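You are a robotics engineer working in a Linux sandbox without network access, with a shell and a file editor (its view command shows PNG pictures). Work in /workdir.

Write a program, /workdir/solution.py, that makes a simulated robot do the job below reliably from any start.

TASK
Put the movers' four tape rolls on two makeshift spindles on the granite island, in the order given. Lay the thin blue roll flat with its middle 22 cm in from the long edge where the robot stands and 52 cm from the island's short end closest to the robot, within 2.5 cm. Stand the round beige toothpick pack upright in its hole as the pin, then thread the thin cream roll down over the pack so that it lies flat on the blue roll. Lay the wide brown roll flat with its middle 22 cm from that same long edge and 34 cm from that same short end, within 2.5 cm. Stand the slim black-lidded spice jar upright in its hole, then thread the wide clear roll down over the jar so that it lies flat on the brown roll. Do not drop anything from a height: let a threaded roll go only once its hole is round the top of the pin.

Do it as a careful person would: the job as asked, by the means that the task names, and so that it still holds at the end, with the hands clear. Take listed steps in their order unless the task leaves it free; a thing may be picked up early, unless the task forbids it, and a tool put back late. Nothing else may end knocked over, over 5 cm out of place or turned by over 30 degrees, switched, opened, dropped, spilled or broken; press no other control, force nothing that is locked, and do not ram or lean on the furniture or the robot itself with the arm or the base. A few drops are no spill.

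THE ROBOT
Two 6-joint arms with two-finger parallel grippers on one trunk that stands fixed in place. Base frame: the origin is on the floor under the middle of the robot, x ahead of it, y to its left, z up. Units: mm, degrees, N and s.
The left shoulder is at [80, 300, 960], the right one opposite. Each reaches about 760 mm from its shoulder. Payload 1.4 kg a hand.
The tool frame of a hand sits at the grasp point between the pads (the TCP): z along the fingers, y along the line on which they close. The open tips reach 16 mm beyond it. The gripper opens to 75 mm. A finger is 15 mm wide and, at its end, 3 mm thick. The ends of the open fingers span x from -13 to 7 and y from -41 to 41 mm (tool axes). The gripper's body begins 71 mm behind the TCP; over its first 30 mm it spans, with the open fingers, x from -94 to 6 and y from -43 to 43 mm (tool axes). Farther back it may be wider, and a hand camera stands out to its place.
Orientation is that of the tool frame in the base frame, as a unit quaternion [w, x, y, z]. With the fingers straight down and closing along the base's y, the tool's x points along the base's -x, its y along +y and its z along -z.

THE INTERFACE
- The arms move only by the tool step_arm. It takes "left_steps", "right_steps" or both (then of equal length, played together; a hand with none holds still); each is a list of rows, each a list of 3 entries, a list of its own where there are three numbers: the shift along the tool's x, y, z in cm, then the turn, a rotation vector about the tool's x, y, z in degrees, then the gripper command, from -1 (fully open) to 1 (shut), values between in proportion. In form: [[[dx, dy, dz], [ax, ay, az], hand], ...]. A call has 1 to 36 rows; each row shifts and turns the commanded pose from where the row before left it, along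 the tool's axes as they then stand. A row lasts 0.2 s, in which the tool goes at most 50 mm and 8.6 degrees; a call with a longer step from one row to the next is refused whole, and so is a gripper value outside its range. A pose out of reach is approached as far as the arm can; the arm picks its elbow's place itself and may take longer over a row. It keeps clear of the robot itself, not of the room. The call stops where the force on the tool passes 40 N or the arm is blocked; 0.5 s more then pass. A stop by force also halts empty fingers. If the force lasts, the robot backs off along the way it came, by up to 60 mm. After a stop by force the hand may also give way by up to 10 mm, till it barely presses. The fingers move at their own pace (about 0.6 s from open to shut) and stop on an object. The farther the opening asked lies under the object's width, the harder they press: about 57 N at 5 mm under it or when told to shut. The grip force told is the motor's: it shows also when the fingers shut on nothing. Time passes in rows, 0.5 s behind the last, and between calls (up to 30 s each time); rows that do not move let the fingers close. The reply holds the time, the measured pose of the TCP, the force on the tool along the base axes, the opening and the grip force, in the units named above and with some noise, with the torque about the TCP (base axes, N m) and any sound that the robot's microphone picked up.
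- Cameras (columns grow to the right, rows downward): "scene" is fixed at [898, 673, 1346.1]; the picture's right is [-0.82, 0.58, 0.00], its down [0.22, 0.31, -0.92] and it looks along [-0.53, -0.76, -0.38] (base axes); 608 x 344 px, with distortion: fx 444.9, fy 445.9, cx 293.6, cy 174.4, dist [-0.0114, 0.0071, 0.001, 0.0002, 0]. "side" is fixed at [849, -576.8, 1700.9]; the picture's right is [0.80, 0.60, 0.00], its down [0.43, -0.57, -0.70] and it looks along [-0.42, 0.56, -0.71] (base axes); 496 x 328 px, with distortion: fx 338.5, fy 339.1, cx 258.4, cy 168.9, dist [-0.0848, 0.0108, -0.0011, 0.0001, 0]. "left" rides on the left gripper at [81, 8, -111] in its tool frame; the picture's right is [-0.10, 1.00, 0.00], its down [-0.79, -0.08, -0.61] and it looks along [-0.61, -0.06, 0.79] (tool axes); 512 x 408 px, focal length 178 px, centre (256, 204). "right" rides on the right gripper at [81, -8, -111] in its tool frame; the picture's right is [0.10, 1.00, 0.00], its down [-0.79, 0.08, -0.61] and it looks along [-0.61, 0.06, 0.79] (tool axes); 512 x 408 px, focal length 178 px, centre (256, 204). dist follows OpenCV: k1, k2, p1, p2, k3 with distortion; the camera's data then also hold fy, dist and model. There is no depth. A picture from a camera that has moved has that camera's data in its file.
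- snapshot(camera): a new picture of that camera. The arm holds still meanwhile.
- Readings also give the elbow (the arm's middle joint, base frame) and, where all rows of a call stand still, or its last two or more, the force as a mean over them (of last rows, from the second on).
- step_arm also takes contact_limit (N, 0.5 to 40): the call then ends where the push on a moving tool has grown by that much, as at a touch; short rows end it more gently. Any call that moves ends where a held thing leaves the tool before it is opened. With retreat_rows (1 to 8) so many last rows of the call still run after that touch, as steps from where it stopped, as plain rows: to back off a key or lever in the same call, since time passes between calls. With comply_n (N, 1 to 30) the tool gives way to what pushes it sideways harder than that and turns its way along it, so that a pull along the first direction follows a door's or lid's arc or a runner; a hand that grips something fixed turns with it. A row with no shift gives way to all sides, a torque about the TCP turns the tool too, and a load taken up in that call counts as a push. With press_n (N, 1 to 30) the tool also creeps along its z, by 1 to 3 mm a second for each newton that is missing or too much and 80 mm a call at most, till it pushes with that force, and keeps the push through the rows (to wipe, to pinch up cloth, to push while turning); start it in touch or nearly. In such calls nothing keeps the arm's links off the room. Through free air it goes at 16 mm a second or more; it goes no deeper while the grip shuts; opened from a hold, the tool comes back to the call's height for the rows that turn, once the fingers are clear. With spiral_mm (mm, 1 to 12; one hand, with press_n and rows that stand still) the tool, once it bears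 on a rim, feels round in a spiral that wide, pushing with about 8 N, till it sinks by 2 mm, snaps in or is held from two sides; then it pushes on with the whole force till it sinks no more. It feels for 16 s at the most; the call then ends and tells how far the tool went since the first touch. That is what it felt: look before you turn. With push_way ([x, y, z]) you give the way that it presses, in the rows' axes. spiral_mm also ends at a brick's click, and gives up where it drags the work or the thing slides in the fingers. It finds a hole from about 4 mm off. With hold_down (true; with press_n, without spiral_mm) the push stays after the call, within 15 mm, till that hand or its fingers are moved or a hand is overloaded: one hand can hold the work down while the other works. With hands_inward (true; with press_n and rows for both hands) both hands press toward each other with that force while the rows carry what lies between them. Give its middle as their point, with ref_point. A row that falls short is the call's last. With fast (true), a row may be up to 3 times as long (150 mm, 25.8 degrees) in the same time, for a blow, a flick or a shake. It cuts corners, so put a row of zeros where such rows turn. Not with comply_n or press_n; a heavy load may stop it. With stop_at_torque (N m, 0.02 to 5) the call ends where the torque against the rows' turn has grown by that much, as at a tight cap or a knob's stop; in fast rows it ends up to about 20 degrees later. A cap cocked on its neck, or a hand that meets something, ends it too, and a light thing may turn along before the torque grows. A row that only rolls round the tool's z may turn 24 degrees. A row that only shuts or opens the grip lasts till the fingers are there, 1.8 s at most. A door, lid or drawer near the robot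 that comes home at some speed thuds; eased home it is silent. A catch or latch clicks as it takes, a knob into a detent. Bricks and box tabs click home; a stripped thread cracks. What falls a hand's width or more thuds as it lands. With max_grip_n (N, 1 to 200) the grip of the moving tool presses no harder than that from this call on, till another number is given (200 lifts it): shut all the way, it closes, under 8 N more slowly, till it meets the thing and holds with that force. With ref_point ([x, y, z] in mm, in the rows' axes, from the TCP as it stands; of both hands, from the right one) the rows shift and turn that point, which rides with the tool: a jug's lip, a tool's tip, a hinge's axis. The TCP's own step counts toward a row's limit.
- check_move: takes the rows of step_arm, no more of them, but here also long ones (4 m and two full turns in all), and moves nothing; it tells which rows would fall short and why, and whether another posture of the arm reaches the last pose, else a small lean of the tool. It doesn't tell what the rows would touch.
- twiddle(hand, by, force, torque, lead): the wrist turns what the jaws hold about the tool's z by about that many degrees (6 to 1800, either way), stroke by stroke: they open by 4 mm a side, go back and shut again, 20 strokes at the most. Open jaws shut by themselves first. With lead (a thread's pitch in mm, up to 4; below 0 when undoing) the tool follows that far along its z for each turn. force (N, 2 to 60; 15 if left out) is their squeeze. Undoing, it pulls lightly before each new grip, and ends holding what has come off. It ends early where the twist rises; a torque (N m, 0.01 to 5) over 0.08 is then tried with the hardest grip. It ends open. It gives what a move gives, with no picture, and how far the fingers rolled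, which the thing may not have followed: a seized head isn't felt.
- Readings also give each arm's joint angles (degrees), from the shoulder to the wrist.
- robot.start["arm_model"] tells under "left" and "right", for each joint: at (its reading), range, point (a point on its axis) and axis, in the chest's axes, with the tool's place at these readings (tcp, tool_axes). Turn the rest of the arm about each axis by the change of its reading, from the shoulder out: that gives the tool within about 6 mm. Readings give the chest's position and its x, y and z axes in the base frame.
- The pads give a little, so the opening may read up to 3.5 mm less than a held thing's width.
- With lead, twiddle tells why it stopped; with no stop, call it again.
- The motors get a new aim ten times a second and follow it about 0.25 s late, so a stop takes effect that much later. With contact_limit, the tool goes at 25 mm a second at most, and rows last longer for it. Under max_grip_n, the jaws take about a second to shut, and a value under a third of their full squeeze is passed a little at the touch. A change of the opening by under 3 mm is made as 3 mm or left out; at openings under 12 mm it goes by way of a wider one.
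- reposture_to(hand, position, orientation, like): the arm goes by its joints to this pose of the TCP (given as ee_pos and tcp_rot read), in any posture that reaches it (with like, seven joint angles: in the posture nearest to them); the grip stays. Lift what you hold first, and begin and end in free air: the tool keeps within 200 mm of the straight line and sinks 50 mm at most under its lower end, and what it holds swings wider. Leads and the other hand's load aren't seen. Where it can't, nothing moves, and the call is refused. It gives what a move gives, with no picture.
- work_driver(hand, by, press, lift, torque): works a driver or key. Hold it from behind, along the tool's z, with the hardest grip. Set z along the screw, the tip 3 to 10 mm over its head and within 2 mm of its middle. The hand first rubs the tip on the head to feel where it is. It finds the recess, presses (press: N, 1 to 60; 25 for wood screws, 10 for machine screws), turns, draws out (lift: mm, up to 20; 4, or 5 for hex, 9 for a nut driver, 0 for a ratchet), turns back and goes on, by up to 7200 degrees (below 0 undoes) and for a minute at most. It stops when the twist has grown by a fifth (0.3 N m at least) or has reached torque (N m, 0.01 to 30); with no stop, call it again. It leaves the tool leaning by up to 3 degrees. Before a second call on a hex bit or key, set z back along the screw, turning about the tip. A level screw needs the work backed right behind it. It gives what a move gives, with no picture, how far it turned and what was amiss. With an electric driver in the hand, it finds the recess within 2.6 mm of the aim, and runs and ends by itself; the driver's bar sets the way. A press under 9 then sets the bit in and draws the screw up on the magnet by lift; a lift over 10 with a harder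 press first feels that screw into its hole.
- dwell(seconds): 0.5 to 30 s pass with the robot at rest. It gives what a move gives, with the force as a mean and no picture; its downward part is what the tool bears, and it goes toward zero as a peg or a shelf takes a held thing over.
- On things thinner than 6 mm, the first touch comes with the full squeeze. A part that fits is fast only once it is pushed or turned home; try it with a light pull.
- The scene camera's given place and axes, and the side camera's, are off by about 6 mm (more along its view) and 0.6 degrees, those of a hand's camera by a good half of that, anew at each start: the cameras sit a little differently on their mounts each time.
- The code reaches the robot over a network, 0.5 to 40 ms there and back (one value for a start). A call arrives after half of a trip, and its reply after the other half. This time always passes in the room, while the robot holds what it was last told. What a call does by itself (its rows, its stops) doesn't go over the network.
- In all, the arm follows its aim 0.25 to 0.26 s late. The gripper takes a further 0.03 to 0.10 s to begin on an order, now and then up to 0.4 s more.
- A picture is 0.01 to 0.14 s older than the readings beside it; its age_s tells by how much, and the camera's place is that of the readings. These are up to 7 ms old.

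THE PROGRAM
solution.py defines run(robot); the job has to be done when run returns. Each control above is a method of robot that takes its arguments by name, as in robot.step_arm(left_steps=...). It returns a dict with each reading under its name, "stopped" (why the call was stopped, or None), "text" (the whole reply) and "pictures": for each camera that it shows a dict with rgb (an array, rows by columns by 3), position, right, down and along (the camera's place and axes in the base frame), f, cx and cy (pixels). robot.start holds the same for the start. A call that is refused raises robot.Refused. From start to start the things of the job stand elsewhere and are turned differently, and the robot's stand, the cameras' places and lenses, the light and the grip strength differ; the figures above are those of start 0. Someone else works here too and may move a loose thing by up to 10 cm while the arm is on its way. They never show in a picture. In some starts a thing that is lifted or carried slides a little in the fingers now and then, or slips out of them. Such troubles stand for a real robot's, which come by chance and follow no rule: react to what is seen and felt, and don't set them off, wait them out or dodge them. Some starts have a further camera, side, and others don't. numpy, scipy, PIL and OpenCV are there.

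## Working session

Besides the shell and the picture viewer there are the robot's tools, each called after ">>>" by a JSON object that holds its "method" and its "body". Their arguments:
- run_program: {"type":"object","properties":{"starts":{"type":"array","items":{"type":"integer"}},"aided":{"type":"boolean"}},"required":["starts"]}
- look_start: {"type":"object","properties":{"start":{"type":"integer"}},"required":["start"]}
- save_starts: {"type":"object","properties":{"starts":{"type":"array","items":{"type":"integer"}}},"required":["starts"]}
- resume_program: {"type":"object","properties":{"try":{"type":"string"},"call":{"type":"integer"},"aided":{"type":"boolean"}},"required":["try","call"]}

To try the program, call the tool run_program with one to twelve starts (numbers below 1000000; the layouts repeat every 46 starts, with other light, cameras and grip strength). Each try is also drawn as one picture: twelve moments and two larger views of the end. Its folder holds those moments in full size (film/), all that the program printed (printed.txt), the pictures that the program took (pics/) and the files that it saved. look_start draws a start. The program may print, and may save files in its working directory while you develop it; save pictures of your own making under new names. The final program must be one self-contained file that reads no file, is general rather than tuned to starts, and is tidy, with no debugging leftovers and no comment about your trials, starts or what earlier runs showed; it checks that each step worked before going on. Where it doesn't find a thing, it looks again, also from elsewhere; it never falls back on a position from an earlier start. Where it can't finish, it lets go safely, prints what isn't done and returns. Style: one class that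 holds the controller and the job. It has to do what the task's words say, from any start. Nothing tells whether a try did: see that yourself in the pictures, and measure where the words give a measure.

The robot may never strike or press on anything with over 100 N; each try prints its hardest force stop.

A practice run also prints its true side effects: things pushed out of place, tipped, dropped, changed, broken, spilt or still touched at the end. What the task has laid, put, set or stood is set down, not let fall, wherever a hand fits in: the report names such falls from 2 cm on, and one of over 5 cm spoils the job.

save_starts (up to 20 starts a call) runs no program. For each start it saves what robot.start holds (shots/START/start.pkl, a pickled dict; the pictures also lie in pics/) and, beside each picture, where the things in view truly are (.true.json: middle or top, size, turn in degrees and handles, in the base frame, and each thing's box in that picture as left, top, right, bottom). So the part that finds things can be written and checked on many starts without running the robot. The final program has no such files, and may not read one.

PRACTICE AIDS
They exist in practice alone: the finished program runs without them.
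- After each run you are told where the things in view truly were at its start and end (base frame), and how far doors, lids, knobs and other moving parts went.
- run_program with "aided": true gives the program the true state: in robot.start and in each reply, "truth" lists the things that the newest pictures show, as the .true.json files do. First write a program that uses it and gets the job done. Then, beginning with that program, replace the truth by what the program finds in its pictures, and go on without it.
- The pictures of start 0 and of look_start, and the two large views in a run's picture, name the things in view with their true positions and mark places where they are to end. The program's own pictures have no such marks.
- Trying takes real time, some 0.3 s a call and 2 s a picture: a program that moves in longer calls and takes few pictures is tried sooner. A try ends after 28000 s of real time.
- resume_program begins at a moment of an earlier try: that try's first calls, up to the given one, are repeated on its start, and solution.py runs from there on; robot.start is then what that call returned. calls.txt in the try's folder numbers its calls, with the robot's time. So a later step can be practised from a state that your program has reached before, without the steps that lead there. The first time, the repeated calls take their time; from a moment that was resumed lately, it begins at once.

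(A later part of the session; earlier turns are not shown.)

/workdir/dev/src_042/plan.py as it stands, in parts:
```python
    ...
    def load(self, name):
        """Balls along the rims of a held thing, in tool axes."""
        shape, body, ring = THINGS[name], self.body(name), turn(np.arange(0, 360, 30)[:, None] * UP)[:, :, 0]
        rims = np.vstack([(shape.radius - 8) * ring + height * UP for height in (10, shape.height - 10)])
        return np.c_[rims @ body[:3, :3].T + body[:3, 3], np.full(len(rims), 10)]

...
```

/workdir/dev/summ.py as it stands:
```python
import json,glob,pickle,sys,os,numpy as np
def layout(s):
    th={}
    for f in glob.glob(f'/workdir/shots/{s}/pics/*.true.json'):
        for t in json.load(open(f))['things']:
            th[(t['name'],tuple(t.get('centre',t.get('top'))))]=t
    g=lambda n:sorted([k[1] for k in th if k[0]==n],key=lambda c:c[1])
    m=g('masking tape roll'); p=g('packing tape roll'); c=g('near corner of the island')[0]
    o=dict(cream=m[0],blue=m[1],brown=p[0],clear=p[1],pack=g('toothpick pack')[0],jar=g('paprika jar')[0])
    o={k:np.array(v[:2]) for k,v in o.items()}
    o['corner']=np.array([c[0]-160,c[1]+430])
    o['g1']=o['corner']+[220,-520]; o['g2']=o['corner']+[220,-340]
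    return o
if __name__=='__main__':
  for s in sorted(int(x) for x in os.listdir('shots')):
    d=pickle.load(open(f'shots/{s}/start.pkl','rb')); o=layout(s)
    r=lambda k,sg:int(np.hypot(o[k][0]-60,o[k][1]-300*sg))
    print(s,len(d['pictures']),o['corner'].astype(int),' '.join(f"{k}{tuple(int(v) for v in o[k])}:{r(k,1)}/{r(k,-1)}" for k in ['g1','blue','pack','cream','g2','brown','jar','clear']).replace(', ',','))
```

```bash
cd /workdir; cat src/job.py
```

```text
    # ---- The job

    def picture(self, camera):
        if camera in HANDS:
            self.come_to_rest(camera)
        return self.robot.snapshot(camera=camera)["pictures"][camera]

    def look(self, camera, wanted=(), edges=False):
        seen = self.study(self.develop(camera, self.picture(camera)), wanted, edges)
        self.unsure -= seen
        return seen

    def begin(self):
        """Takes stock of the room, brings the hands over the top and finds how their cameras sit."""
        for camera in self.fixed:
            self.unsure -= self.study(self.develop(camera, self.robot.start["pictures"][camera]), THINGS, True)
        for hand, arm in self.arms.items():
            raised = frame(max(1020 - arm.aim[2, 3], 0) * UP) @ arm.aim
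            self.move(hand, [raised, raised @ frame(np.zeros(3), turn([0, -14, 0]))])
        self.park()
        for hand in HANDS:
            picture = self.picture(hand)
            self.calibrate(self.develop(hand, picture))
            self.unsure -= self.study(self.develop(hand, picture), THINGS, True)

    def survey(self):
        """Looks from one place after another till every thing and edge is found, first nearby and then anywhere."""
        views = [(camera, None) for camera in self.fixed]
        views += [(hand, index) for index in range(len(LOOKOUTS)) for hand in HANDS]
        for _ in range(2):
            for camera, lookout in views:
                if not self.unsure and self.found >= set(EDGES):
                    return
                self.park(but=camera)
                if camera in HANDS:
                    self.go_to_lookout(camera, lookout)
                self.look(camera, [name for name in THINGS if name in self.unsure], True)
            self.found -= self.unsure
        if self.unsure or not self.found >= set(EDGES):
            raise LookupError("not found: " + ", ".join({*THINGS, *EDGES} - self.found))

    def done(self, name):
        hosts = STEPS[name].hosts
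        if not self.found >= {name, *hosts, *EDGES} or name in self.held or name in self.unsure:
            return False
        if hosts:
            inner, outer = sorted((THINGS[name], THINGS[hosts[-1]]), key=lambda shape: shape.hole)
            play = outer.hole - inner.radius + 7
        else:
            play = 22 if any(self.done(pin) for pin in STEPS if STEPS[pin].hosts == (name,)) else 12
        miss, axis = np.split(self.pose(name) - np.r_[self.goal(STEPS[name]), 0, 0, 0], 2)
        return np.hypot(*miss[:2]) < play and abs(miss[2]) < 9 and unit(axis)[2] > np.cos(np.radians(10))

    def sight(self, hand, name, witnesses=()):
        """Makes sure by the hand's camera, or else by others, that the thing is still where the hand is going."""
        expected = self.pose(name)[:3]
        if name not in self.look(hand, [name]) and not any(name in self.look(camera) for camera in witnesses):
            self.unsure.add(name)
            raise RuntimeError(f"the {name} is not in sight")
        if np.linalg.norm(self.pose(name)[:3] - expected) > 20:
            raise RuntimeError(f"the {name} is not where it was")

    def close_in(self, plan):
        """Brings the open fingers round the thing; gives how far their tips get past where they are to grip."""
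        name, hand, front, arm = plan.name, plan.hand, ahead(plan.stance), self.arms[plan.hand]
        offset = lambda: [front, np.cross(UP, front), UP] @ (self.tool(hand) - self.stance(plan))[:3, 3]
        for _ in range(4):
            self.steer(hand, self.stance(plan))
            self.sight(hand, name, self.fixed)
            beyond, aside, above = offset()
            spent = self.margins(hand, arm.aim)[0] < SPARE + 2
            if (spent or abs(beyond) < 5) and abs(aside) < 3 and abs(above) < 3.5:
                break
        if -32 < beyond < -12 and plan.hold == "body":
            self.move(hand, [self.reachable(hand, self.backed(arm.aim, 0, beyond), spare=1)], 3, rest=1)
            self.sight(hand, name, self.fixed)
            beyond, aside, above = offset()
        past = beyond + 16 * front @ plan.stance[:3, 2]
        if abs(aside) > 8 or above > 7 or past < -8:
            raise RuntimeError(f"the fingers do not get round the {name}")
        return past

    def pick(self, plan):
        """Takes hold of the thing; tells whether the hold is good enough to carry it."""
        name, hand, shape, hold = plan.name, plan.hand, THINGS[plan.name], HOLDS[plan.hold]
        self.park(but=hand)
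        self.arms[hand].jaws, self.arms[hand].hold = hold.taking, plan.hold
        self.travel(hand, self.stance(plan, *hold.far))
        self.sight(hand, name)
        plan = self.plan(name, plan.steps, [hand], plan.hold)
        if plan.cost >= IMPOSSIBLE:
            raise RuntimeError(f"the fingers have no way to the {name}")
        self.travel(hand, self.stance(plan, *hold.near))
        self.steer(hand, self.stance(plan, *hold.near))
        self.sight(hand, name)
        firm = self.close_in(plan) > 8 or shape.hole
        size = {"wall": shape.radius - shape.hole, "body": 2 * shape.radius - 4, "faces": shape.height}[plan.hold]
        # Jaws that shut all the way would fling a pin that slips from between their tips.
        self.set_jaws(hand, 0 if firm else size - 10, max_grip_n=30 if name == "pack" else 200)
        if not size - 7 < self.now[hand + "_grip_width"] < size + 11:
            self.unsure.add(name)
            raise RuntimeError(f"the fingers have not caught the {name}")
        self.grabbed(name, hand)
        return shape.hole or (firm and self.grip(name)[2, 3] < shape.height - 3)

    def draw_in(self, name):
        """Brings a pin that only the fingertips hold nearer, just off the top, to be taken anew."""
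        hand = self.held[name]
        self.steer(hand, self.backed(self.tool(hand), 10, 5))
        self.steer(hand, self.backed(self.tool(hand), 0, 45))
        self.look(hand, [name])
        self.rise(hand, TOP - self.pose(name)[2])
        self.release(name)

    def hook(self, noose):
        """Threads the held roll over a far pin, drags that nearer and lifts the roll off again."""
        hand, pin = self.held[noose.name], noose.hosts[0]
        self.lower(noose)
        self.rise(hand, 5)  # Takes up the joints' friction, or the hand would dip as it draws back.
        for back in (noose.drag, THINGS[pin].radius - THINGS[noose.name].hole):
            self.steer(hand, self.backed(self.tool(hand), 0, back), stride=8)
        self.stand(pin, np.r_[self.pose(noose.name)[:2], TOP], 8)
        self.unsure.add(pin)
        self.rise(hand, noose.rise + 15)
        if pin not in self.look(hand, [pin]) or self.pose(noose.name)[2] < TOP + THINGS[pin].height + 15:
            raise RuntimeError(f"the hook has not come clear of the {pin}")

    def carry(self, plan):
        if not self.pick(plan) or not plan.steps:
            return self.draw_in(plan.name)
        self.rise(plan.hand, 35)
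        self.look(plan.hand, [plan.name])
        if plan.hold == "faces":
            self.hook(plan.steps[0])
        self.put(plan.steps[-1])

    def fitting(self, step):
        """The heading's turn and the cost of a step for a thing as it is held."""
        hand, grip = self.held[step.name], self.grip(step.name, step.pitch)
        turns, costs = self.stances(hand, step.name, self.arms[hand].hold, grip[None], step)
        return turns[0], costs[0]

    def check_place(self, step):
        if any(host in self.unsure or (step.task and not self.done(host)) for host in step.hosts):
            raise RuntimeError(f"the place for the {step.name} is not as it was")
        if self.fitting(step)[1] >= IMPOSSIBLE:
            raise RuntimeError(f"the {step.name} cannot be put down as it is held")

    def lower(self, step):
        """Brings the held thing over its place, lines it up by pictures and lowers it."""
        self.check_place(step)
        name, hand, heading = step.name, self.held[step.name], self.fitting(step)[0]
        finger_room = heading[:, 1] * np.sign(self.grip(name)[1, 3]) * (3 if step.task and step.level else 0)
        in_hand, place = lambda: self.state[self.part[name]][:3], lambda: self.goal(step) + finger_room
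        stance = lambda height: frame(place() + height * UP, heading) @ self.grip(name, step.pitch)
        self.travel(hand, stance(step.rise + 8))
        looks = (self.look(camera, step.hosts[:1]) for camera in (hand, *self.fixed))
        if not any(seen & set(step.hosts) or not step.hosts for seen in looks):
            self.unsure |= set(step.hosts)
        for attempt in range(5):
            self.check_place(step)
            self.steer(hand, stance(step.rise), in_hand())
            seen = self.look(hand, [name])
            allowed = 2.6 + attempt * (1.8 if "jar" in (name, *step.hosts) else 0.6)
            if name in seen and np.hypot(*(self.pose(name)[:2] - place()[:2])) < allowed:
                break
        else:
            raise RuntimeError(f"the {name} does not line up")
        for _ in range(3):
            self.steer(hand, stance(step.fall), in_hand(), 9)
            self.look(hand)
            miss = self.pose(name)[:3] - place() - step.fall * UP
            if miss[2] < 5 and np.hypot(*miss[:2]) < 6:
                break
        if miss[2] > 10:
            raise RuntimeError(f"the {name} does not go down")

    def put(self, step):
        self.lower(step)
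        self.release(step.name, step.level, threaded=step.task and step.level)

    def release(self, name, level=0, threaded=False):
        """Stops pressing down, opens the fingers, draws them out and sees how the thing lies."""
        hand = self.held[name]
        arm, foot = self.arms[hand], np.r_[self.pose(name)[:2], TOP + level]
        hold, resting = HOLDS[arm.hold], self.backed(self.tool(hand), foot[2] - self.pose(name)[2])
        pressing = (self.reading(hand) - arm.aim)[2, 3]
        if pressing > 12:
            self.move(hand, [frame((pressing - 5) * UP) @ arm.aim], 10)
        del self.held[name]
        self.assume(name, np.r_[foot, UP], [5, 5, 5, 0.07, 0.07, 0])
        self.unsure.add(name)
        self.set_jaws(hand, self.now[hand + "_grip_width"] + (7 if threaded else hold.loose))
        if arm.hold == "faces":
            self.steer(hand, resting)  # The unloaded hand springs up, and its lower finger would drag the roll.
        self.steer(hand, self.backed(self.tool(hand), *hold.out), stride=25)
        self.travel(hand, self.backed(self.tool(hand), 20, 45))
        if name in self.look(hand, [name]) and self.done(name):
            self.stand(name, np.r_[self.pose(name)[:2], foot[2]], 2.5)

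    def back_off(self):
        """Lifts the hands clear from wherever a setback has left them."""
        for hand, arm in self.arms.items():
            if not arm.parked:
                empty, arm.astray = hand not in self.held.values(), True
                if empty and arm.jaws == 0:
                    self.set_jaws(hand, self.now[hand + "_grip_width"] + 20)
                if empty and arm.hold == "faces":
                    self.steer(hand, self.backed(self.tool(hand), *HOLDS["faces"].out))
                self.rise(hand, max(TOP + 160 - self.tool(hand)[2, 3], 15))

    def recover(self):
        """Gets the hands clear after a setback, and sets a held thing aside."""
        self.back_off()
        for name, hand in list(self.held.items()):
            self.look(hand, [name])
            cost = lambda step: self.fitting(step)[1] + 0.1 * np.linalg.norm(self.goal(step) - self.pose(name)[:3])
            self.put(self.perch(hand) if self.arms[hand].hold == "faces" else min(self.asides(name), key=cost))

    def work(self):
        """Carries things till every step holds, also after a last look with the hands clear."""
        checked, troubled = False, False
        for _ in range(30):
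            try:
                if troubled:
                    self.recover()
                troubled = False
                self.survey()
                step = next((step for step in STEPS.values() if not self.done(step.name)), None)
                if step:
                    checked = False
                    self.carry(self.choose(step))
                elif checked:
                    return self.park()
                else:
                    checked, self.unsure = True, {name for name in THINGS if THINGS[name].hole}
            except RuntimeError as trouble:
                print("Setback:", trouble)
                troubled = True
                self.setbacks.append(str(trouble))
                if self.setbacks.count(str(trouble)) > 4:
                    raise

    def let_go(self):
        """Lowers whatever is still held till it touches, and takes the hands away."""
        for name, hand in list(self.held.items()):
            with contextlib.suppress(RuntimeError):
                down = frame((TOP - 5 - self.pose(name)[2]) * UP) @ self.arms[hand].aim
                self.move(hand, [self.reachable(hand, down)], 5, contact_limit=15)
            if name in self.held:
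                self.release(name)
        self.back_off()
        self.park()

    def run(self):
        for phase in (self.begin, self.work, self.let_go):
            try:
                phase()
            except (RuntimeError, LookupError, ValueError, self.robot.Refused) as trouble:
                print("Stopped:", trouble)
        left = [step.task for name, step in STEPS.items() if not self.done(name)]
        print("Not done: " + "; ".join(left) if left else "Both spindles are done.")


def run(robot):
    Job(robot).run()
```

```bash
cd /workdir; cat src/know.py; cat dev/harness.py
```

```text
    # ---- The filter

    def assume(self, name, value, deviations):
        """Sets one part of the state anew, unrelated to the rest."""
        part = self.part[name]
        self.state[part], self.doubt[part], self.doubt[:, part] = value, 0, 0
        self.doubt[part, part] = np.square(deviations)

    def loosen(self, name, deviations):
        self.doubt[self.part[name], self.part[name]] += np.square(deviations)

    def stand(self, name, foot, deviation):
        """Notes that a thing stands upright about there."""
        self.assume(name, np.r_[foot, UP], [deviation, deviation, 0.5, 0.005, 0.005, 0])
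        self.found.add(name)

    def drift(self, hand, tool):
        """A hand's error changes as it moves, and wildly so along the arm where the elbow is nearly straight.

        It stems from the joints before the last, so in tool axes it turns with that one.
        """
        arm, part, spin = self.arms[hand], self.part[hand], self.now[hand + "_joint angles"][-1]
        change, outward = np.linalg.inv(arm.seen_at) @ tool, self.outward(hand, tool[:3, 3])
        way = np.linalg.norm(change[:3, 3]) / 100 + Rotation.from_matrix(change[:3, :3]).magnitude() / 0.3
        kept = np.exp(-(0.3 + way) * (HAND_DRIFT / HAND_ERROR) ** 2 / 2)
        wild = np.interp(self.margins(hand, np.array([arm.seen_at, tool]))[0].min(), [2, 8, 40], [25, 10, 0])
        onward = np.eye(len(self.state))
        onward[np.ix_(part, part)] = kept * block_diag(np.eye(3), turn((spin - arm.spin) * UP))
        self.state, self.doubt, arm.seen_at, arm.spin = onward @ self.state, onward @ self.doubt @ onward.T, tool, spin
        self.loosen(hand, HAND_ERROR * np.sqrt(1 - kept ** 2))
        self.doubt[np.ix_(part[:3], part[:3])] += wild ** 2 * (np.outer(outward, outward) + 0.12 * np.diag(UP))

    def truly(self, camera, told, state):
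        error = state[self.part[camera]]
        return frame(told[:3, 3] + error[:3], told[:3, :3] @ turn(error[3:]))

    def placed(self, view, state):
        """Where the view's camera really was."""
        if view.camera not in HANDS:
            return self.truly(view.camera, view.told, state)
        arm = self.arms[view.camera]
        return self.truly(view.camera, view.tool, state) @ arm.mount @ frame(arm.mount_error)

    def island(self, state):
        """The frame of the island's near corner."""
        x, y, yaw = (state[self.part[name][0]] for name in (*EDGES, "yaw"))
        return frame(turn(yaw * UP) @ [x, y, TOP], turn(yaw * UP))

    def expected(self, view, name, state):
        """The pose of a thing or an island's edge in the camera's frame; a held thing's state is in tool axes."""
        if name in EDGES:
            island, (middle, run) = self.island(state), np.array(EDGES[name], float)
            outside = (view.told[:3, 3] - island[:3, 3]) @ np.cross(UP, run) > 0
            pose = carried(island, np.r_[middle - SLAB * outside * UP, run])
        else:
            pose = state[self.part[name]]
        if name in self.held:
            arm = self.arms[self.held[name]]
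            if self.held[name] == view.camera:
                return carried(np.linalg.inv(arm.mount @ frame(arm.mount_error)), pose)
            pose = carried(self.truly(self.held[name], self.reading(self.held[name]), state), pose)
        return carried(np.linalg.inv(self.placed(view, state)), pose)

    def poses(self, view, but=None):
        return {name: self.expected(view, name, self.state) for name in THINGS if name in self.found and name != but}

    def linearise(self, view, name, state):
        pose, slopes = self.expected(view, name, state), np.zeros((6, len(state)))
        for part in {view.camera, name, self.held.get(name, "yaw")}:
            for index in self.part[part]:
                nudged = state + 1e-3 * (np.arange(len(state)) == index)
                slopes[:, index] = (self.expected(view, name, nudged) - pose) * 1e3
        return pose, slopes

    @staticmethod
    def slack(pose):
        """Covariance of what the plain shapes leave unexplained."""
        result = np.diag([0.3 + pose[:3] @ pose[:3] * 0.002 ** 2] * 3 + [0.015 ** 2] * 3)
        result[:3, :3] += np.outer(pose[:3], pose[:3]) * 0.012 ** 2
        return result

    def measure(self, view, name):
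        """Fits a thing or an edge near where it is expected; None where too little of it is in view."""
        pose, slopes = self.linearise(view, name, self.state)
        others = self.poses(view, name)
        patch = self.patch(name, pose, others)
        if patch.on @ view.usable[cells(view, patch.points)] < 0.25:
            return None
        return self.fit(view, name, pose, slopes @ self.doubt @ slopes.T + self.slack(pose), others)

    def absorb(self, view, name, sight):
        """Corrects the state by a sighting, unless the two contradict each other."""
        state, noise = self.state, sight.noise + self.slack(sight.pose)
        for _ in range(3):
            pose, slopes = self.linearise(view, name, state)
            news = sight.pose - pose - slopes @ (self.state - state)
            weight = np.linalg.inv(slopes @ self.doubt @ slopes.T + noise)
            gain = self.doubt @ slopes.T @ weight
            state = self.state + gain @ news
        if news @ weight @ news > 30:
            return False
        doubt = self.doubt - gain @ slopes @ self.doubt
        self.state, self.doubt = state, (doubt + doubt.T) / 2
        return True

    def candidates(self, view, name, around=None):
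        """Sightings of an upright thing anywhere on the top, or within a hand's breadth of a place; best first."""
        x, y = self.island(self.state)[:2, 3]
        y = y if "short end" in self.found else 700
        spots = np.dstack(np.broadcast_arrays(*np.ogrid[x + 10:920:7, -650:y - 10:7], TOP)).reshape(-1, 3)
        if around is not None:
            spots = spots[np.linalg.norm(spots - around, axis=1) < 160]
        for other in self.found & set(THINGS) - set(self.held) - {name}:
            gap = np.linalg.norm((spots - self.state[self.part[other]][:3])[:, :2], axis=1)
            spots = spots[(gap > THINGS[name].radius + THINGS[other].radius - 20)
                          | (gap < abs(THINGS[name].hole - THINGS[other].hole) / 2)]
        if STEPS[name].level and self.found >= set(STEPS[name].hosts):
            spots = np.vstack([spots, self.goal(STEPS[name])])
        kept, sights = (self.state.copy(), self.doubt.copy(), set(self.found)), []
        for spot in self.scan(view, name, spots, self.poses(view, name)):
            self.stand(name, spot, 12)
            sights.append(self.measure(view, name))
            if sights[-1]:
                sights[-1].spot = spot
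        self.state, self.doubt, self.found = kept
        return sorted(filter(None, sights), key=lambda sight: -sight.quality)

    # ---- Looking

    def follow(self, view, name):
        """Sees a known thing or edge where it is expected, and learns from it; notes it if its place is empty."""
        if name in THINGS:
            self.loosen(name, [1, 1, 1, 0.025, 0.025, 0.025] if name in self.held else [0.3, 0.3, 0, 0, 0, 0])
        sight = self.measure(view, name)
        plain = bool(sight) and min(sight.colours, sight.edges) > 0.2 and sight.quality > 0.35
        good = plain and self.absorb(view, name, sight)
        if sight and not good and (plain or sight.quality < 0.3):
            view.missed.add(name)
        return good

    def search(self, view, name, quality):
        """Looks for a thing that is not where it was, or has not been seen yet."""
        if name in self.held:
            self.loosen(name, [7, 7, 7, 0.15, 0.15, 0.15])
            return self.follow(view, name)
        around = self.state[self.part[name]][:3] if name in self.found else None
        sights = self.candidates(view, name, around)
        if not sights or sights[0].quality <= quality:
            return False
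        self.stand(name, sights[0].spot, 40)
        return self.absorb(view, name, sights[0])

    def search_edge(self, view, name):
        """Slides an edge across the picture to where the granite ends."""
        kept, scores = self.state[self.part[name]], {}
        for place in np.arange(*((200, 520) if name == "long edge" else (60, 800)), 6.0):
            self.assume(name, place, 12)
            pose = self.expected(view, name, self.state)
            scores[place] = self.rate(view, self.patch(name, pose, self.poses(view)), pose, pose[None])[0]
        self.assume(name, max(scores, key=scores.get), 12)
        sight = self.measure(view, name)
        self.assume(name, kept, 300)
        if sight and sight.colours > 0.45 and sight.edges > 0.35:
            self.assume(name, max(scores, key=scores.get), 50)
            self.absorb(view, name, sight)
            self.found.add(name)

    def study(self, view, wanted=(), edges=False):
        """Learns what a view shows, surest things first; gives the names of those seen."""
        def prominence(name):
            pose = self.expected(view, name, self.state)
            patch = self.patch(name, pose, self.poses(view, name))
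            shown = patch.on @ view.usable[cells(view, patch.points)]
            return shown / np.linalg.norm(pose[:3]) * (1 if THINGS[name].hole else 0.4)

        order = sorted(self.found & set(THINGS), key=prominence, reverse=True)
        seen = {name for name in order if self.follow(view, name)}
        if view.camera in HANDS and view.missed - set(self.held) and seen <= set(self.held):
            doubt = self.doubt.copy()
            self.loosen(view.camera, 1.5 * HAND_ERROR)
            seen |= {name for name in order if name not in self.held and self.follow(view, name)}
            if seen <= set(self.held):
                self.doubt = doubt
        lost = [name for name in THINGS if name in {*wanted, *view.missed} - seen]
        seen |= {name for name in lost if self.search(view, name, 0.4 if name in wanted else 0.55)}
        for name in EDGES if edges else ():
            if name in self.found:
                self.follow(view, name)
            elif name == "long edge" or "long edge" in self.found:
                self.search_edge(view, name)
        return seen

    def grabbed(self, name, hand):
        """Notes that a thing now rides with the hand."""
        self.assume(name, carried(np.linalg.inv(self.tool(hand)), self.pose(name)), [4, 4, 4, 0.06, 0.06, 0.06])
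        self.held[name] = hand

    def tool(self, hand):
        """Where the hand really is."""
        return self.truly(hand, self.reading(hand), self.state)

    def pose(self, name):
        """A thing's pose in the base frame."""
        pose, hand = self.state[self.part[name]], self.held.get(name)
        return carried(self.tool(hand), pose) if hand else pose.copy()


class Dev(Job):
    def __init__(s, robot):
        s.log, s.txt, s.tag = [], '', ''
        super().__init__(robot)
    def note(s, n, si, good):
        s.txt += f" {n}:" + (f"{si.colours:.2f}/{si.edges:.2f}{'' if good else '!'}" if si else '-')
    def measure(s, v, n):
        s.si = super().measure(v, n); return s.si
    def candidates(s, *a):
        r = super().candidates(*a); s.note(a[1] + '?', r[0] if r else None, True); return r
    def follow(s, v, n):
        g = super().follow(v, n); s.note(n, s.si, g); s.si = None; return g
    def picture(s, camera):
        p = super().picture(camera); s.last = dict(p); s.truth = s.robot.truth
        return p
    def study(s, view, wanted=(), edges=False):
        import copy, sys
        before = copy.deepcopy({k: v for k, v in vars(s).items() if k not in ('robot', 'log', 'last', 'now', 'truth')})
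        s.txt = ''; seen = super().study(view, wanted, edges)
        where = '<'.join(f.name + ':' + str(f.lineno) for f in __import__('traceback').extract_stack()[::-1][1:4] if f.name not in ('look', 'sight', 'work', 'run'))
        err = ''
        if getattr(s, 'truth', None):
            kinds = {'masking tape roll': ['cream', 'blue'], 'packing tape roll': ['brown', 'clear'], 'toothpick pack': ['pack'], 'paprika jar': ['jar']}
            for t in s.truth:
                ks = [k for k in kinds.get(t['name'], []) if k in s.found]
                if ks:
                    d = {k: s.pose(k)[:3] + unit(s.pose(k)[3:]) * THINGS[k].height / 2 - t['centre'] for k in ks}; k = min(d, key=lambda k: np.linalg.norm(d[k]))
                    if k in s.held or k in wanted or np.linalg.norm(d[k]) > 10 or t['tilt'] > 3: err += f" {k}{d[k]}t{t['tilt']}"
        print(f"  #{len(s.log)} look {view.camera} {where} H{s.state[s.part[view.camera]]}{err} |{s.txt.replace(':-','-')}")
        if hasattr(s, 'last'):
            pic = dict(s.last); pic['rgb'] = cv2.imencode('.png', np.asarray(pic['rgb']))[1]
        else: pic = None
        s.log.append(dict(before=before, now={k: v for k, v in s.now.items() if k != 'pictures'}, pic=pic, cam=view.camera, wanted=list(wanted), edges=edges, where=where, truth=getattr(s, 'truth', None), after=s.state.copy()))
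        return seen
    def move(s, hand, *a, **k):
        try: super().move(hand, *a, **k)
        finally: print(s.calls, s.now['clock'], hand, 'aim', s.arms[hand].aim[:3, 3], 'at', s.reading(hand)[:3, 3], s.now[hand + '_joint angles'], s.now[hand + '_ft_force'], s.now[hand + '_grip_width'], file=MOVES)
    def pick(s, p):
        print(f"PICK {p.name} {p.hand} cost {p.cost:.0f} tilt {np.degrees(np.arccos(-p.stance[2,2])):.0f} off {p.stance[:3,3]} at {s.pose(p.name)[:3]} to {p.steps and s.goal(p.steps[0])} {p.hold} aside {not (p.steps and p.steps[0].task)} t={s.now['clock']} call {s.calls}")
        return super().pick(p)
    def close_in(s, p):
        r = super().close_in(p); print('  CLOSE past', round(r, 1), 'plan', p.stance[2, 3].round(1), np.degrees(np.arccos(-p.stance[2,2])).round(), 'true', (s.tool(p.hand)[2, 3] - TOP).round(1), np.degrees(np.arccos(-s.tool(p.hand)[2,2])).round(1)); return r
    def steer(s, hand, goal, point=np.zeros(3), stride=14):
        c = s.calls; super().steer(hand, goal, point, stride); q = np.r_[point, 1]
        print(f"  steer {s.calls-c} miss{((s.tool(hand)-goal)@q)[:3]} ang {np.linalg.norm(twist(goal[:3,:3].T@s.tool(hand)[:3,:3])):.1f} lag{(s.arms[hand].aim-s.reading(hand))[:3,3]} F{s.now[hand+'_ft_force']} w{s.now[hand+'_grip_width']}")
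    def set_jaws(s, hand, width, **k):
        super().set_jaws(hand, width, **k); print('  jaws', round(width), s.now[hand + '_grip_width'], s.now[hand + '_finger_force'])
    def release(s, name, *a, **k):
        print('  RELEASE', name, s.pose(name)[:3] - s.goal(STEPS[name]), 'tilt', round(np.degrees(np.arccos(unit(s.pose(name)[3:])[2])), 1))
        super().release(name, *a, **k); print('  LIES', name, s.pose(name)[:3] - s.goal(STEPS[name]), s.done(name))
    @property
    def calls(s): return s.robot.calls


class Counter:
    def __init__(s, robot): s.r, s.calls, s.start, s.Refused = robot, 0, robot.start, robot.Refused
    def step_arm(s, **k):
        s.calls += 1; r = s.r.step_arm(**k)
        if r["stopped"] or any("sound" in x or "heard" in x or "out of reach" in x for x in r): print("  REPLY", s.calls, {a: b for a, b in r.items() if a not in ("text", "pictures", "truth") and not a.startswith(("left_", "right_", "chest")) and "allow" not in a})
        return r
    def reposture_to(s, **k): s.calls += 1; print("  resync"); return s.r.reposture_to(**k)
    def snapshot(s, **k): s.calls += 1; r = s.r.snapshot(**k); s.truth = r.get('truth'); return r


def run(robot):
    import sys, pickle, io
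    np.set_printoptions(precision=1, suppress=True, linewidth=200)
    global MOVES; MOVES = open('moves.txt', 'w', buffering=1)
    out = sys.stdout; sys.stdout = open('notes.txt', 'w', buffering=1)
    j = Dev(Counter(robot))
    try: j.run()
    finally:
        print('END', {n: (j.pose(n)[:3]).round().tolist() for n in THINGS}, j.island(j.state)[:2, 3], 'calls', j.calls)
        verdict = ''
        T = robot.snapshot(camera='scene').get('truth') or []
        C = [t['top'] for t in T + (robot.start.get('truth') or []) if 'near corner' in t['name']]
        if C:
            for k, g in (('masking', (60, -90)), ('toothpick', (60, -90)), ('packing', (60, 90)), ('paprika', (60, 90))):
                for t in sorted((t for t in T if k in t['name']), key=lambda t: t['centre'][2]):
                    d = np.subtract(t['centre'], [C[0][0] + g[0], C[0][1] + g[1], TOP]); verdict += f" {k[:4]}({d[0]:.0f},{d[1]:.0f},{d[2]:.0f})" + (f"t{t['tilt']}" if t['tilt'] > 2 else '')
        print('VERDICT' + verdict)
        sys.stdout = out; pickle.dump(j.log, open('log.pkl', 'wb'))
        print(''.join((l[:24] + '\n' if 'PICK' in l else l) for l in open('notes.txt') if l.startswith(('Setback', 'Stopped', 'Not done', 'Both', '  REPLY', 'VERDICT')) or 'aside True' in l)[-900:])
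```

```bash
cd /workdir; ls runs | tail -8; tail -45 runs/042_start38/notes.txt | cut -c1-260; tail -40 runs/042_start38/moves.txt | cut -c1-220
```

```text
041_start7
041_start84
041_start87
042_start133
042_start15
042_start38
042_start7
042_start87
  steer 6 miss[-0.2 -0.4 -0.5] ang 0.6 lag[ 3.6 -1.1  7.2] F[-6.6, -3.1, -4.4] w17.2
  #65 look right lower:1202<put:1218 H[-3.3  1.8 12.8 -0.4 -3.9  0.5] cream[ 4.4 -4.5  0.4]t1 | cream:0.78/0.50 blue:0.69/0.85 pack:0.57/0.63 jar- brown- clear-
  steer 6 miss[ 0.3  0.  -0.5] ang 0.9 lag[ 3.6 -2.4  3.7] F[2.0, 1.5, -0.2] w17.2
  #66 look right lower:1210<put:1218 H[-3.   2.5 13.4 -0.4 -3.8  0.5] cream[ 5.1 -3.8  0.8]t1 | cream:0.79/0.72 blue:0.60/0.61 pack:0.26/0.66 jar- brown- clear-
  RELEASE cream [-0.2  3.5 14.8] tilt 0.6
  jaws 24 24.1 0.1
  steer 5 miss[-0.1 -0.7 -0.6] ang 0.1 lag[ 1. -2.  1.] F[-1.2, 0.1, -0.1] w24.1
  #67 look right release:1237<release:1357 H[-4.2  1.9 14.1  0.1 -4.2  0.4] cream[ 2.7 -2.9  0.4]t0 | cream:0.83/0.83 blue:0.65/0.78 pack:0.57/0.68 jar:0.44/0.69 brown- clear-
  LIES cream [1.3 2.8 0. ] True
PICK jar left cost 164 tilt 86 off [ 0.   0.  92.6] at [771.8 -16.7 913.9] to [] body aside True t=442.8 call 402
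  #68 look left pick:1128 H[  4.7   4.  -14.9  -0.7   3.5  -0. ] jar[ 4.1 -3.5 -0.3]t0 | jar:0.45/0.68 brown- pack- cream- clear- blue-
  steer 2 miss[ 0.9 -0.6  0.5] ang 0.6 lag[  0.6  -0.6 -10.8] F[-1.1, 0.3, 2.6] w75.0
  #69 look left pick:1134 H[  5.4   2.4 -18.3  -0.7   3.1  -0. ] jar[ 3.9 -3.4 -0.3]t0 | jar:0.52/0.59 cream- pack- brown- clear- blue-
  steer 6 miss[-16.3   7.3   1.6] ang 0.9 lag[  1.5  -0.  -14.5] F[-12.0, 5.7, -0.4] w75.0
  #70 look left close_in:1108 H[  3.9   2.  -19.5  -0.9   3.   -0.1] jar[ 4.  -3.2 -0.3]t0 | jar:0.46/0.56 brown- pack- cream- clear- blue-
  #71 look left close_in:1115 H[  0.5   3.5 -20.4  -0.9   2.9  -0.1] jar[ 4.  -3.3 -0.3]t0 | jar:0.48/0.52 brown- pack- cream- clear- blue-
  CLOSE past -1.4 plan 92.6 86.0 true 93.9 87.2
  jaws 30 39.6 50.4
  steer 7 miss[-5.7  2.3 -1. ] ang 1.0 lag[-0.5  1.5 40.1] F[3.5, -0.5, -2.7] w39.6
  steer 4 miss[-0.2  0.2  0.6] ang 0.0 lag[-0.2  0.4 35.8] F[6.9, -3.9, -2.3] w39.6
  #72 look left draw_in:1150<carry:1169 H[  0.5   3.3 -19.8  -0.9   2.9  -0.1] jar[-4.5  1.8 -1.4]t2 | jar:0.48/0.47 cream- pack- blue- brown- clear-
  steer 7 miss[0.  0.  1.4] ang 1.2 lag[ 1.5 -0.1 11.2] F[-1.4, 1.1, -0.2] w39.6
  RELEASE jar [ 286.6 -124.     1.6] tilt 2.4
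  jaws 65 64.6 0.0
  steer 3 miss[0.5 0.3 0.3] ang 0.2 lag[-1.5 -0.1 14.9] F[2.2, -1.0, -2.2] w64.6
  #73 look left release:1237<release:1357 H[ -4.7   5.6 -19.   -0.9   3.   -0.1] jar[-7.7  1.1 -0.4]t0 | jar:0.50/0.68 pack- brown- cream- clear- blue-
  LIES jar [ 286.7 -124.7   -0. ] False
PICK clear left cost 28 tilt 20 off [20.5 39.5 46.1] at [413.1 112.9 962.1] to [467.2 288.6 914. ] wall aside True t=499.9 call 451
  #74 look left pick:1128 H[ 1.9  3.3  0.2 -0.4  3.1  0.2] clear[ 5.  -1.7 -0.1]t0 | clear:0.83/0.58 brown:0.39/0.39 jar:0.41/0.46 cream- blue- pack-
  REPLY 455 {'stopped': None, 'clock': 506.8, 'left hand out of reach, approached as far as the arm can': 'row 1 (row 1: joint 4 at its end (1 is at the shoulder); short by 8.0 mm and 0.0 degrees)'}
Setback: the left arm cannot get there
  REPLY 456 {'stopped': None, 'clock': 507.6, 'left hand out of reach, approached as far as the arm can': 'row 1 (row 1: joint 4 at its end (1 is at the shoulder); short by 6.0 mm and 0.0 degrees)'}
Setback: the left arm cannot get there
  REPLY 457 {'stopped': None, 'clock': 508.3, 'left hand out of reach, approached as far as the arm can': 'row 1 (row 1: joint 4 at its end (1 is at the shoulder); short by 7.0 mm and 0.0 degrees)'}
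Setback: the left arm cannot get there
  REPLY 458 {'stopped': None, 'clock': 509.1, 'left hand out of reach, approached as far as the arm can': 'row 1 (row 1: joint 4 at its end (1 is at the shoulder); short by 7.0 mm and 0.0 degrees)'}
Setback: the left arm cannot get there
  REPLY 459 {'stopped': None, 'clock': 509.8, 'left hand out of reach, approached as far as the arm can': 'row 1 (row 1: joint 4 at its end (1 is at the shoulder); short by 6.0 mm and 0.0 degrees)'}
Setback: the left arm cannot get there
Stopped: the left arm cannot get there
  REPLY 460 {'stopped': None, 'clock': 510.5, 'left hand out of reach, approached as far as the arm can': 'row 1 (row 1: joint 4 at its end (1 is at the shoulder); short by 6.0 mm and 0.0 degrees)'}
Stopped: the left arm cannot get there
Not done: lay the brown roll in its place; stand the spice jar in the brown roll; thread the clear roll over the jar
END {'blue': [605.0, -90.0, 914.0], 'brown': [429.0, 132.0, 914.0], 'clear': [412.0, 112.0, 962.0], 'jar': [717.0, 7.0, 920.0], 'cream': [610.0, -86.0, 938.0], 'pack': [608.0, -88.0, 914.0]} [387.3 428.8] calls 460
VERDICT mask(2,3,12) mask(7,7,36) toot(7,1,33) pack(-176,44,24) pack(-193,24,72) papr(123,-83,50)
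416 467.6 left aim [ 749.8  -10.9 1014.5] at [ 749.1  -11.2 1027.3] [24.2, 67.4, 0.0, 34.2, -11.6, 89.6, 0.0] [4.4, -0.9, 2.3] 75.0
417 468.5 left aim [ 750.6  -11.4 1012.1] at [ 749.1  -11.4 1026.6] [24.2, 67.4, 0.0, 34.1, -11.5, 89.6, 0.1] [-12.0, 5.7, -0.4] 75.0
418 469.2 left aim [ 750.6  -11.4 1012.1] at [ 749.1  -11.3 1026.8] [24.2, 67.4, 0.0, 34.1, -11.5, 89.6, 0.0] [-9.8, 4.3, 0.5] 75.0
420 470.9 left aim [ 756.1  -14.1 1012.1] at [ 754.3  -13.1 1032.1] [24.2, 71.5, 0.0, 25.6, -7.8, 89.6, 0.0] [-13.1, 5.3, 0.8] 75.0
421 471.6 left aim [ 756.1  -14.1 1012.1] at [ 754.   -13.9 1028.3] [24.2, 71.7, 0.0, 25.7, -7.6, 89.6, 0.0] [-10.9, 4.8, -0.3] 75.0
422 472.3 left aim [ 756.1  -14.1 1012.1] at [ 754.   -13.9 1028.3] [24.2, 71.7, 0.0, 25.7, -7.6, 89.6, 0.0] [-10.3, 5.4, -0.3] 75.0
424 474.2 left aim [ 756.1  -14.1 1012.1] at [ 755.1  -14.4 1029.5] [24.3, 72.8, 0.0, 23.4, -6.7, 89.6, 0.0] [9.0, -4.8, 3.5] 39.6
425 475.4 left aim [ 747.9  -10.4 1022.1] at [ 749.6  -12.  1018.9] [24.3, 68.6, 0.0, 32.3, -9.6, 89.6, 0.0] [13.7, -5.4, 1.6] 39.6
426 476.5 left aim [ 747.   -10.  1036.5] at [ 748.   -10.8 1030.2] [24.2, 67.0, 0.0, 34.0, -10.7, 89.6, 0.0] [4.8, -1.8, -1.7] 39.6
427 477.4 left aim [ 745.9   -9.9 1043. ] at [ 747.2  -10.6 1030.1] [24.2, 66.8, 0.0, 33.8, -9.8, 89.6, 0.0] [-3.7, 0.8, -2.2] 39.6
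428 478.5 left aim [ 742.8   -8.8 1052.9] at [ 745.2   -9.8 1031.1] [24.2, 66.4, 0.0, 33.2, -7.4, 89.6, 0.0] [-6.2, 3.0, -2.7] 39.6
429 479.4 left aim [ 743.6   -9.3 1061.7] at [ 743.9  -10.  1032.1] [24.3, 65.7, 0.0, 34.2, -7.7, 89.6, 0.0] [-0.1, 0.5, -3.4] 39.6
430 480.3 left aim [ 744.7   -9.2 1069.5] at [ 744.6  -10.1 1031.2] [24.2, 65.5, 0.0, 35.9, -10.3, 89.3, -0.1] [-8.5, 2.8, -3.3] 39.6
431 481.2 left aim [ 744.3   -8.6 1078.6] at [ 744.8  -10.1 1038.5] [24.2, 65.2, 0.0, 35.5, -10.3, 89.3, -0.2] [3.5, -0.5, -2.7] 39.6
432 482.3 left aim [ 734.    -4.  1078.6] at [ 734.2   -5.1 1046.7] [24.2, 59.5, 0.0, 45.1, -14.7, 89.2, -0.2] [11.1, -5.5, -0.6] 39.6
433 483.4 left aim [ 724.1    0.1 1072.8] at [ 724.4   -1.  1033.6] [24.2, 56.0, 0.0, 54.0, -19.3, 89.3, -0.2] [10.0, -4.9, -1.1] 39.6
434 484.6 left aim [ 713.6    4.7 1076.3] at [ 714.     4.2 1040.5] [24.2, 52.1, 0.0, 60.0, -21.7, 89.2, -0.2] [11.0, -4.5, -1.1] 39.6
435 485.7 left aim [ 703.3    8.8 1074.9] at [ 703.5    8.4 1039.1] [24.2, 49.0, 0.0, 65.9, -24.4, 89.3, -0.2] [6.9, -3.9, -2.3] 39.6
436 486.4 left aim [ 703.3    8.8 1074.9] at [ 703.5    8.4 1039.1] [24.2, 49.0, 0.0, 65.9, -24.4, 89.3, -0.2] [8.0, -3.9, -1.5] 39.6
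438 487.5 left aim [ 703.3    8.8 1066.8] at [ 703.6    8.8 1037.2] [24.2, 49.0, 0.0, 66.8, -25.9, 89.3, -0.2] [5.4, -2.4, -0.8] 39.6
439 488.4 left aim [ 703.2    8.4 1062.5] at [ 702.9    8.6 1033.5] [24.2, 49.1, 0.0, 67.5, -26.7, 89.3, -0.2] [1.7, 0.2, -1.0] 39.6
440 489.3 left aim [ 703.8    8.2 1060.8] at [ 702.7    8.2 1033.6] [24.3, 49.1, 0.0, 67.6, -26.9, 89.3, -0.2] [0.5, -0.3, -1.2] 39.6
441 490.2 left aim [ 704.6    8.4 1058.1] at [ 703.4    9.  1035.3] [24.2, 49.1, 0.0, 67.6, -27.4, 89.3, -0.2] [2.1, -1.2, -1.0] 39.6
442 491.2 left aim [ 704.7    7.8 1053.6] at [ 703.6    8.3 1037.2] [24.2, 49.1, 0.0, 67.7, -28.0, 89.3, -0.2] [1.0, 0.3, 0.1] 39.6
443 492.1 left aim [ 704.6    7.9 1047.1] at [ 703.1    8.  1034.4] [24.3, 49.1, 0.0, 68.0, -28.1, 89.6, -0.1] [-2.2, 0.6, -1.1] 39.6
444 493.0 left aim [ 705.     8.3 1043.6] at [ 703.5    8.4 1032.4] [24.3, 49.3, 0.0, 68.0, -28.1, 89.6, -0.1] [-1.4, 1.1, -0.2] 39.6
445 494.3 left aim [ 705.     8.3 1043.6] at [ 704.6    8.  1039.9] [24.3, 49.3, 0.0, 68.0, -29.9, 89.6, -0.2] [-0.2, 0.7, -0.1] 64.6
446 495.4 left aim [ 705.     8.3 1063.6] at [ 704.7    7.3 1045.5] [24.3, 49.1, 0.0, 66.5, -27.5, 89.6, -0.2] [-5.9, 2.0, -2.8] 64.6
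447 496.9 left aim [ 704.9    9.  1093.6] at [ 705.9    8.8 1077.8] [24.2, 47.8, 0.0, 61.7, -21.8, 89.5, -0.2] [3.1, -1.1, -1.5] 64.6
448 497.9 left aim [ 703.6    8.2 1095.1] at [ 705.1    8.3 1080.2] [24.2, 47.6, 0.0, 61.6, -21.7, 89.5, -0.2] [2.2, -1.0, -2.2] 64.6
449 499.2 left aim [ 663.9   26.5 1115.1] at [ 666.1   25.9 1107.2] [24.2, 35.6, 0.0, 75.0, -22.1, 89.5, -0.2] [7.7, -2.6, 0.6] 64.6
450 499.9 left aim [ 663.9   26.5 1115.1] at [ 666.2   26.  1107. ] [24.2, 35.6, 0.0, 75.0, -22.1, 89.5, -0.2] [5.8, -3.1, 1.7] 64.6
452 505.0 left aim [ 394.2  170.2 1114.1] at [ 394.   168.6 1113.3] [20.4, 16.6, 0.0, 53.7, 86.9, 85.9, -6.8] [-3.1, 0.8, -4.1] 45.6
453 505.7 left aim [ 394.2  170.2 1114.1] at [ 394.   168.6 1113.4] [20.4, 16.6, 0.0, 53.7, 86.9, 85.9, -6.8] [-4.0, -0.2, -4.1] 45.6
455 506.8 left aim [ 396.   169.4 1119. ] at [ 395.8  167.8 1118.3] [20.4, 16.6, 0.0, 52.6, 86.9, 85.8, -6.9] [0.6, 0.0, 0.7] 45.6
456 507.6 left aim [ 397.   169.  1120.9] at [ 396.8  167.4 1120.2] [20.4, 16.7, 0.0, 52.2, 86.8, 85.9, -6.9] [5.0, -2.7, 5.5] 45.6
457 508.3 left aim [ 397.   169.4 1120.7] at [ 396.8  167.8 1120. ] [20.3, 16.7, 0.0, 52.2, 86.9, 85.8, -6.9] [-2.1, 1.5, -3.8] 45.6
458 509.1 left aim [ 396.9  169.2 1120.9] at [ 396.7  167.6 1120.2] [20.4, 16.7, 0.0, 52.2, 86.9, 85.8, -6.9] [3.7, -1.8, 3.4] 45.6
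459 509.8 left aim [ 396.9  169.2 1120.8] at [ 396.7  167.6 1120.1] [20.4, 16.7, 0.0, 52.2, 86.9, 85.8, -6.9] [-1.5, 0.6, -2.2] 45.6
460 510.5 left aim [ 396.5  169.6 1121.8] at [ 396.3  168.  1121.1] [20.3, 16.5, 0.0, 52.2, 86.9, 85.8, -6.9] [6.2, -3.1, 6.1] 45.6
```

```bash
cd /workdir; cat dev/p1.py; cat dev/ed.py; ls dev; python - <<'E'
import pickle
s=pickle.load(open('shots/38/start.pkl','rb'))
for k,v in s['arm_model']['left'].items(): print(k,v)
E
```

```text
import sys,time,pickle,numpy as np
from core import *
from summ import layout
np.set_printoptions(precision=0,suppress=True,linewidth=200)
import os; MISS=os.environ.get('MISS')
def job(s):
    j=Job(Record(start=pickle.load(open(f'../shots/{s}/start.pkl','rb')))); o=layout(s)
    for n in THINGS: j.stand(n,np.r_[o[n],TOP],1)
    j.assume('long edge',o['corner'][0],1); j.assume('short end',o['corner'][1],1); j.found|=set(EDGES); j.unsure=set()
    return j
def play(j,upto=None):
    out=''
    for _ in range(18):
        n=next((n for n in STEPS if not j.done(n)),None)
        if not n or n==upto: break
        try: p=j.choose(STEPS[n])
        except RuntimeError as e: out+=' FAIL '+str(e); break
        if not p.steps:
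            out+=f" {p.name}PINCH {p.hand[0]}/{p.cost:.0f}"
            if MISS: j.setbacks.append('the fingers do not get round the '+p.name); out+='!'
            else: j.stand(p.name,j.pose(p.name)[:3]-50*j.outward(p.hand,j.pose(p.name)[:3]),1)
            continue
        st=p.steps[-1]
        if MISS and p.hold=='body' and j.distance(p.name,p.hand)>745:
            j.setbacks.append('the fingers do not get round the '+p.name); out+=f' {p.name}!/{p.cost:.0f}'; continue
        out+=f" {p.name}{'HOOK' if p.hold=='faces' else '^' if st.hosts and not st.task else '*'+str(j.goal(st)[:2]) if not st.task else ''} {p.hand[0]}{np.degrees(np.arccos(-p.stance[2,2])):.0f}"+f"/{p.cost:.0f}"
        if p.hold=='faces':
            pin=p.steps[0].hosts[0]; w=-p.steps[0].drag*j.outward(p.hand,j.pose(pin)[:3]); j.stand(pin,j.pose(pin)[:3]+w-unit(w)*(38-THINGS[pin].radius),1)
        j.stand(p.name,j.goal(p.steps[-1]),1)
    else: out+=' LOOP'
    return out
def one(s):
    t=time.time(); return f'{s}:'+play(job(s))+f' {time.time()-t:.1f}s'
if __name__=='__main__':
    from multiprocessing import Pool
    with Pool(2) as P: print('\n'.join(P.map(one,[int(a) for a in sys.argv[1:]] or range(46),1)))
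def sub(f,a,b):
    f='/workdir/src/'+f; s=open(f).read(); assert s.count(a)==1,(f,a,s.count(a)); open(f,'w').write(s.replace(a,b))
def span(f,a,b,new):
    f='/workdir/src/'+f; s=open(f).read(); i=s.index(a); j=s.index(b,i) if b else len(s); open(f,'w').write(s[:i]+new+s[j:])
__pycache__
aided.py
arm_view.py
c1.py
c2.py
c3.py
core.py
data.py
dist.py
e1.py
e2.py
e3.py
e4.py
e5.py
e6.py
e7.py
e8.py
ed.py
fk.py
geo.py
grid.py
h1.py
h2.py
harness.py
inject_far.py
inject_noside.py
inject_pack.py
inject_slip.py
inject_stretch.py
j4.py
j6.py
kin.py
label.py
lag.py
mont.py
n.sh
p1.py
p2.py
plan0.py
q1.py
q2.py
q3.py
r1.py
reg.py
s1.py
s2.py
s3.py
showlog.py
slide.py
solution_018.py
src_011
src_026
src_027
src_029
src_031
src_035
src_037
src_042
summ.py
sweep.py
t1.py
t10.py
t11.py
t12.py
t13.py
t14.py
t2.py
t3.py
t4.py
t5.py
t6.py
t7.py
t8.py
t9.py
track.py
v.py
at [-0.31, 7.86, 0.0, 118.24, 53.51, 90.15, -0.32]
range [[-148.0, 173.0], [-88.0, 118.0], [0.0, 0.0], [2.0, 175.0], [-88.0, 88.0], [2.0, 178.0], [-118.0, 118.0]]
point [[60.0, 300.0, -40.9], [80.0, 300.1, 0.0], [80.0, 300.1, 0.0], [116.1, 300.3, 261.5], [349.4, 301.5, 165.7], [389.4, 301.8, 91.9], [350.2, 301.6, 56.4]]
axis [[0.0, 0.0, -1.0], [-0.0053, 1.0, 0.0], [0.0, 0.0, 0.0], [-0.0053, 1.0, 0.0], [-0.0053, 1.0, 0.0], [1.0, 0.0053, 0.0069], [-0.0069, -0.0027, 1.0]]
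slides [False, False, False, False, False, False, False]
tcp [307.1, 302.0, -74.9]
tool_axes [[-1.0, 0.0002, -0.0069], [0.0002, 1.0, 0.0027], [0.0069, 0.0027, -1.0]]
```

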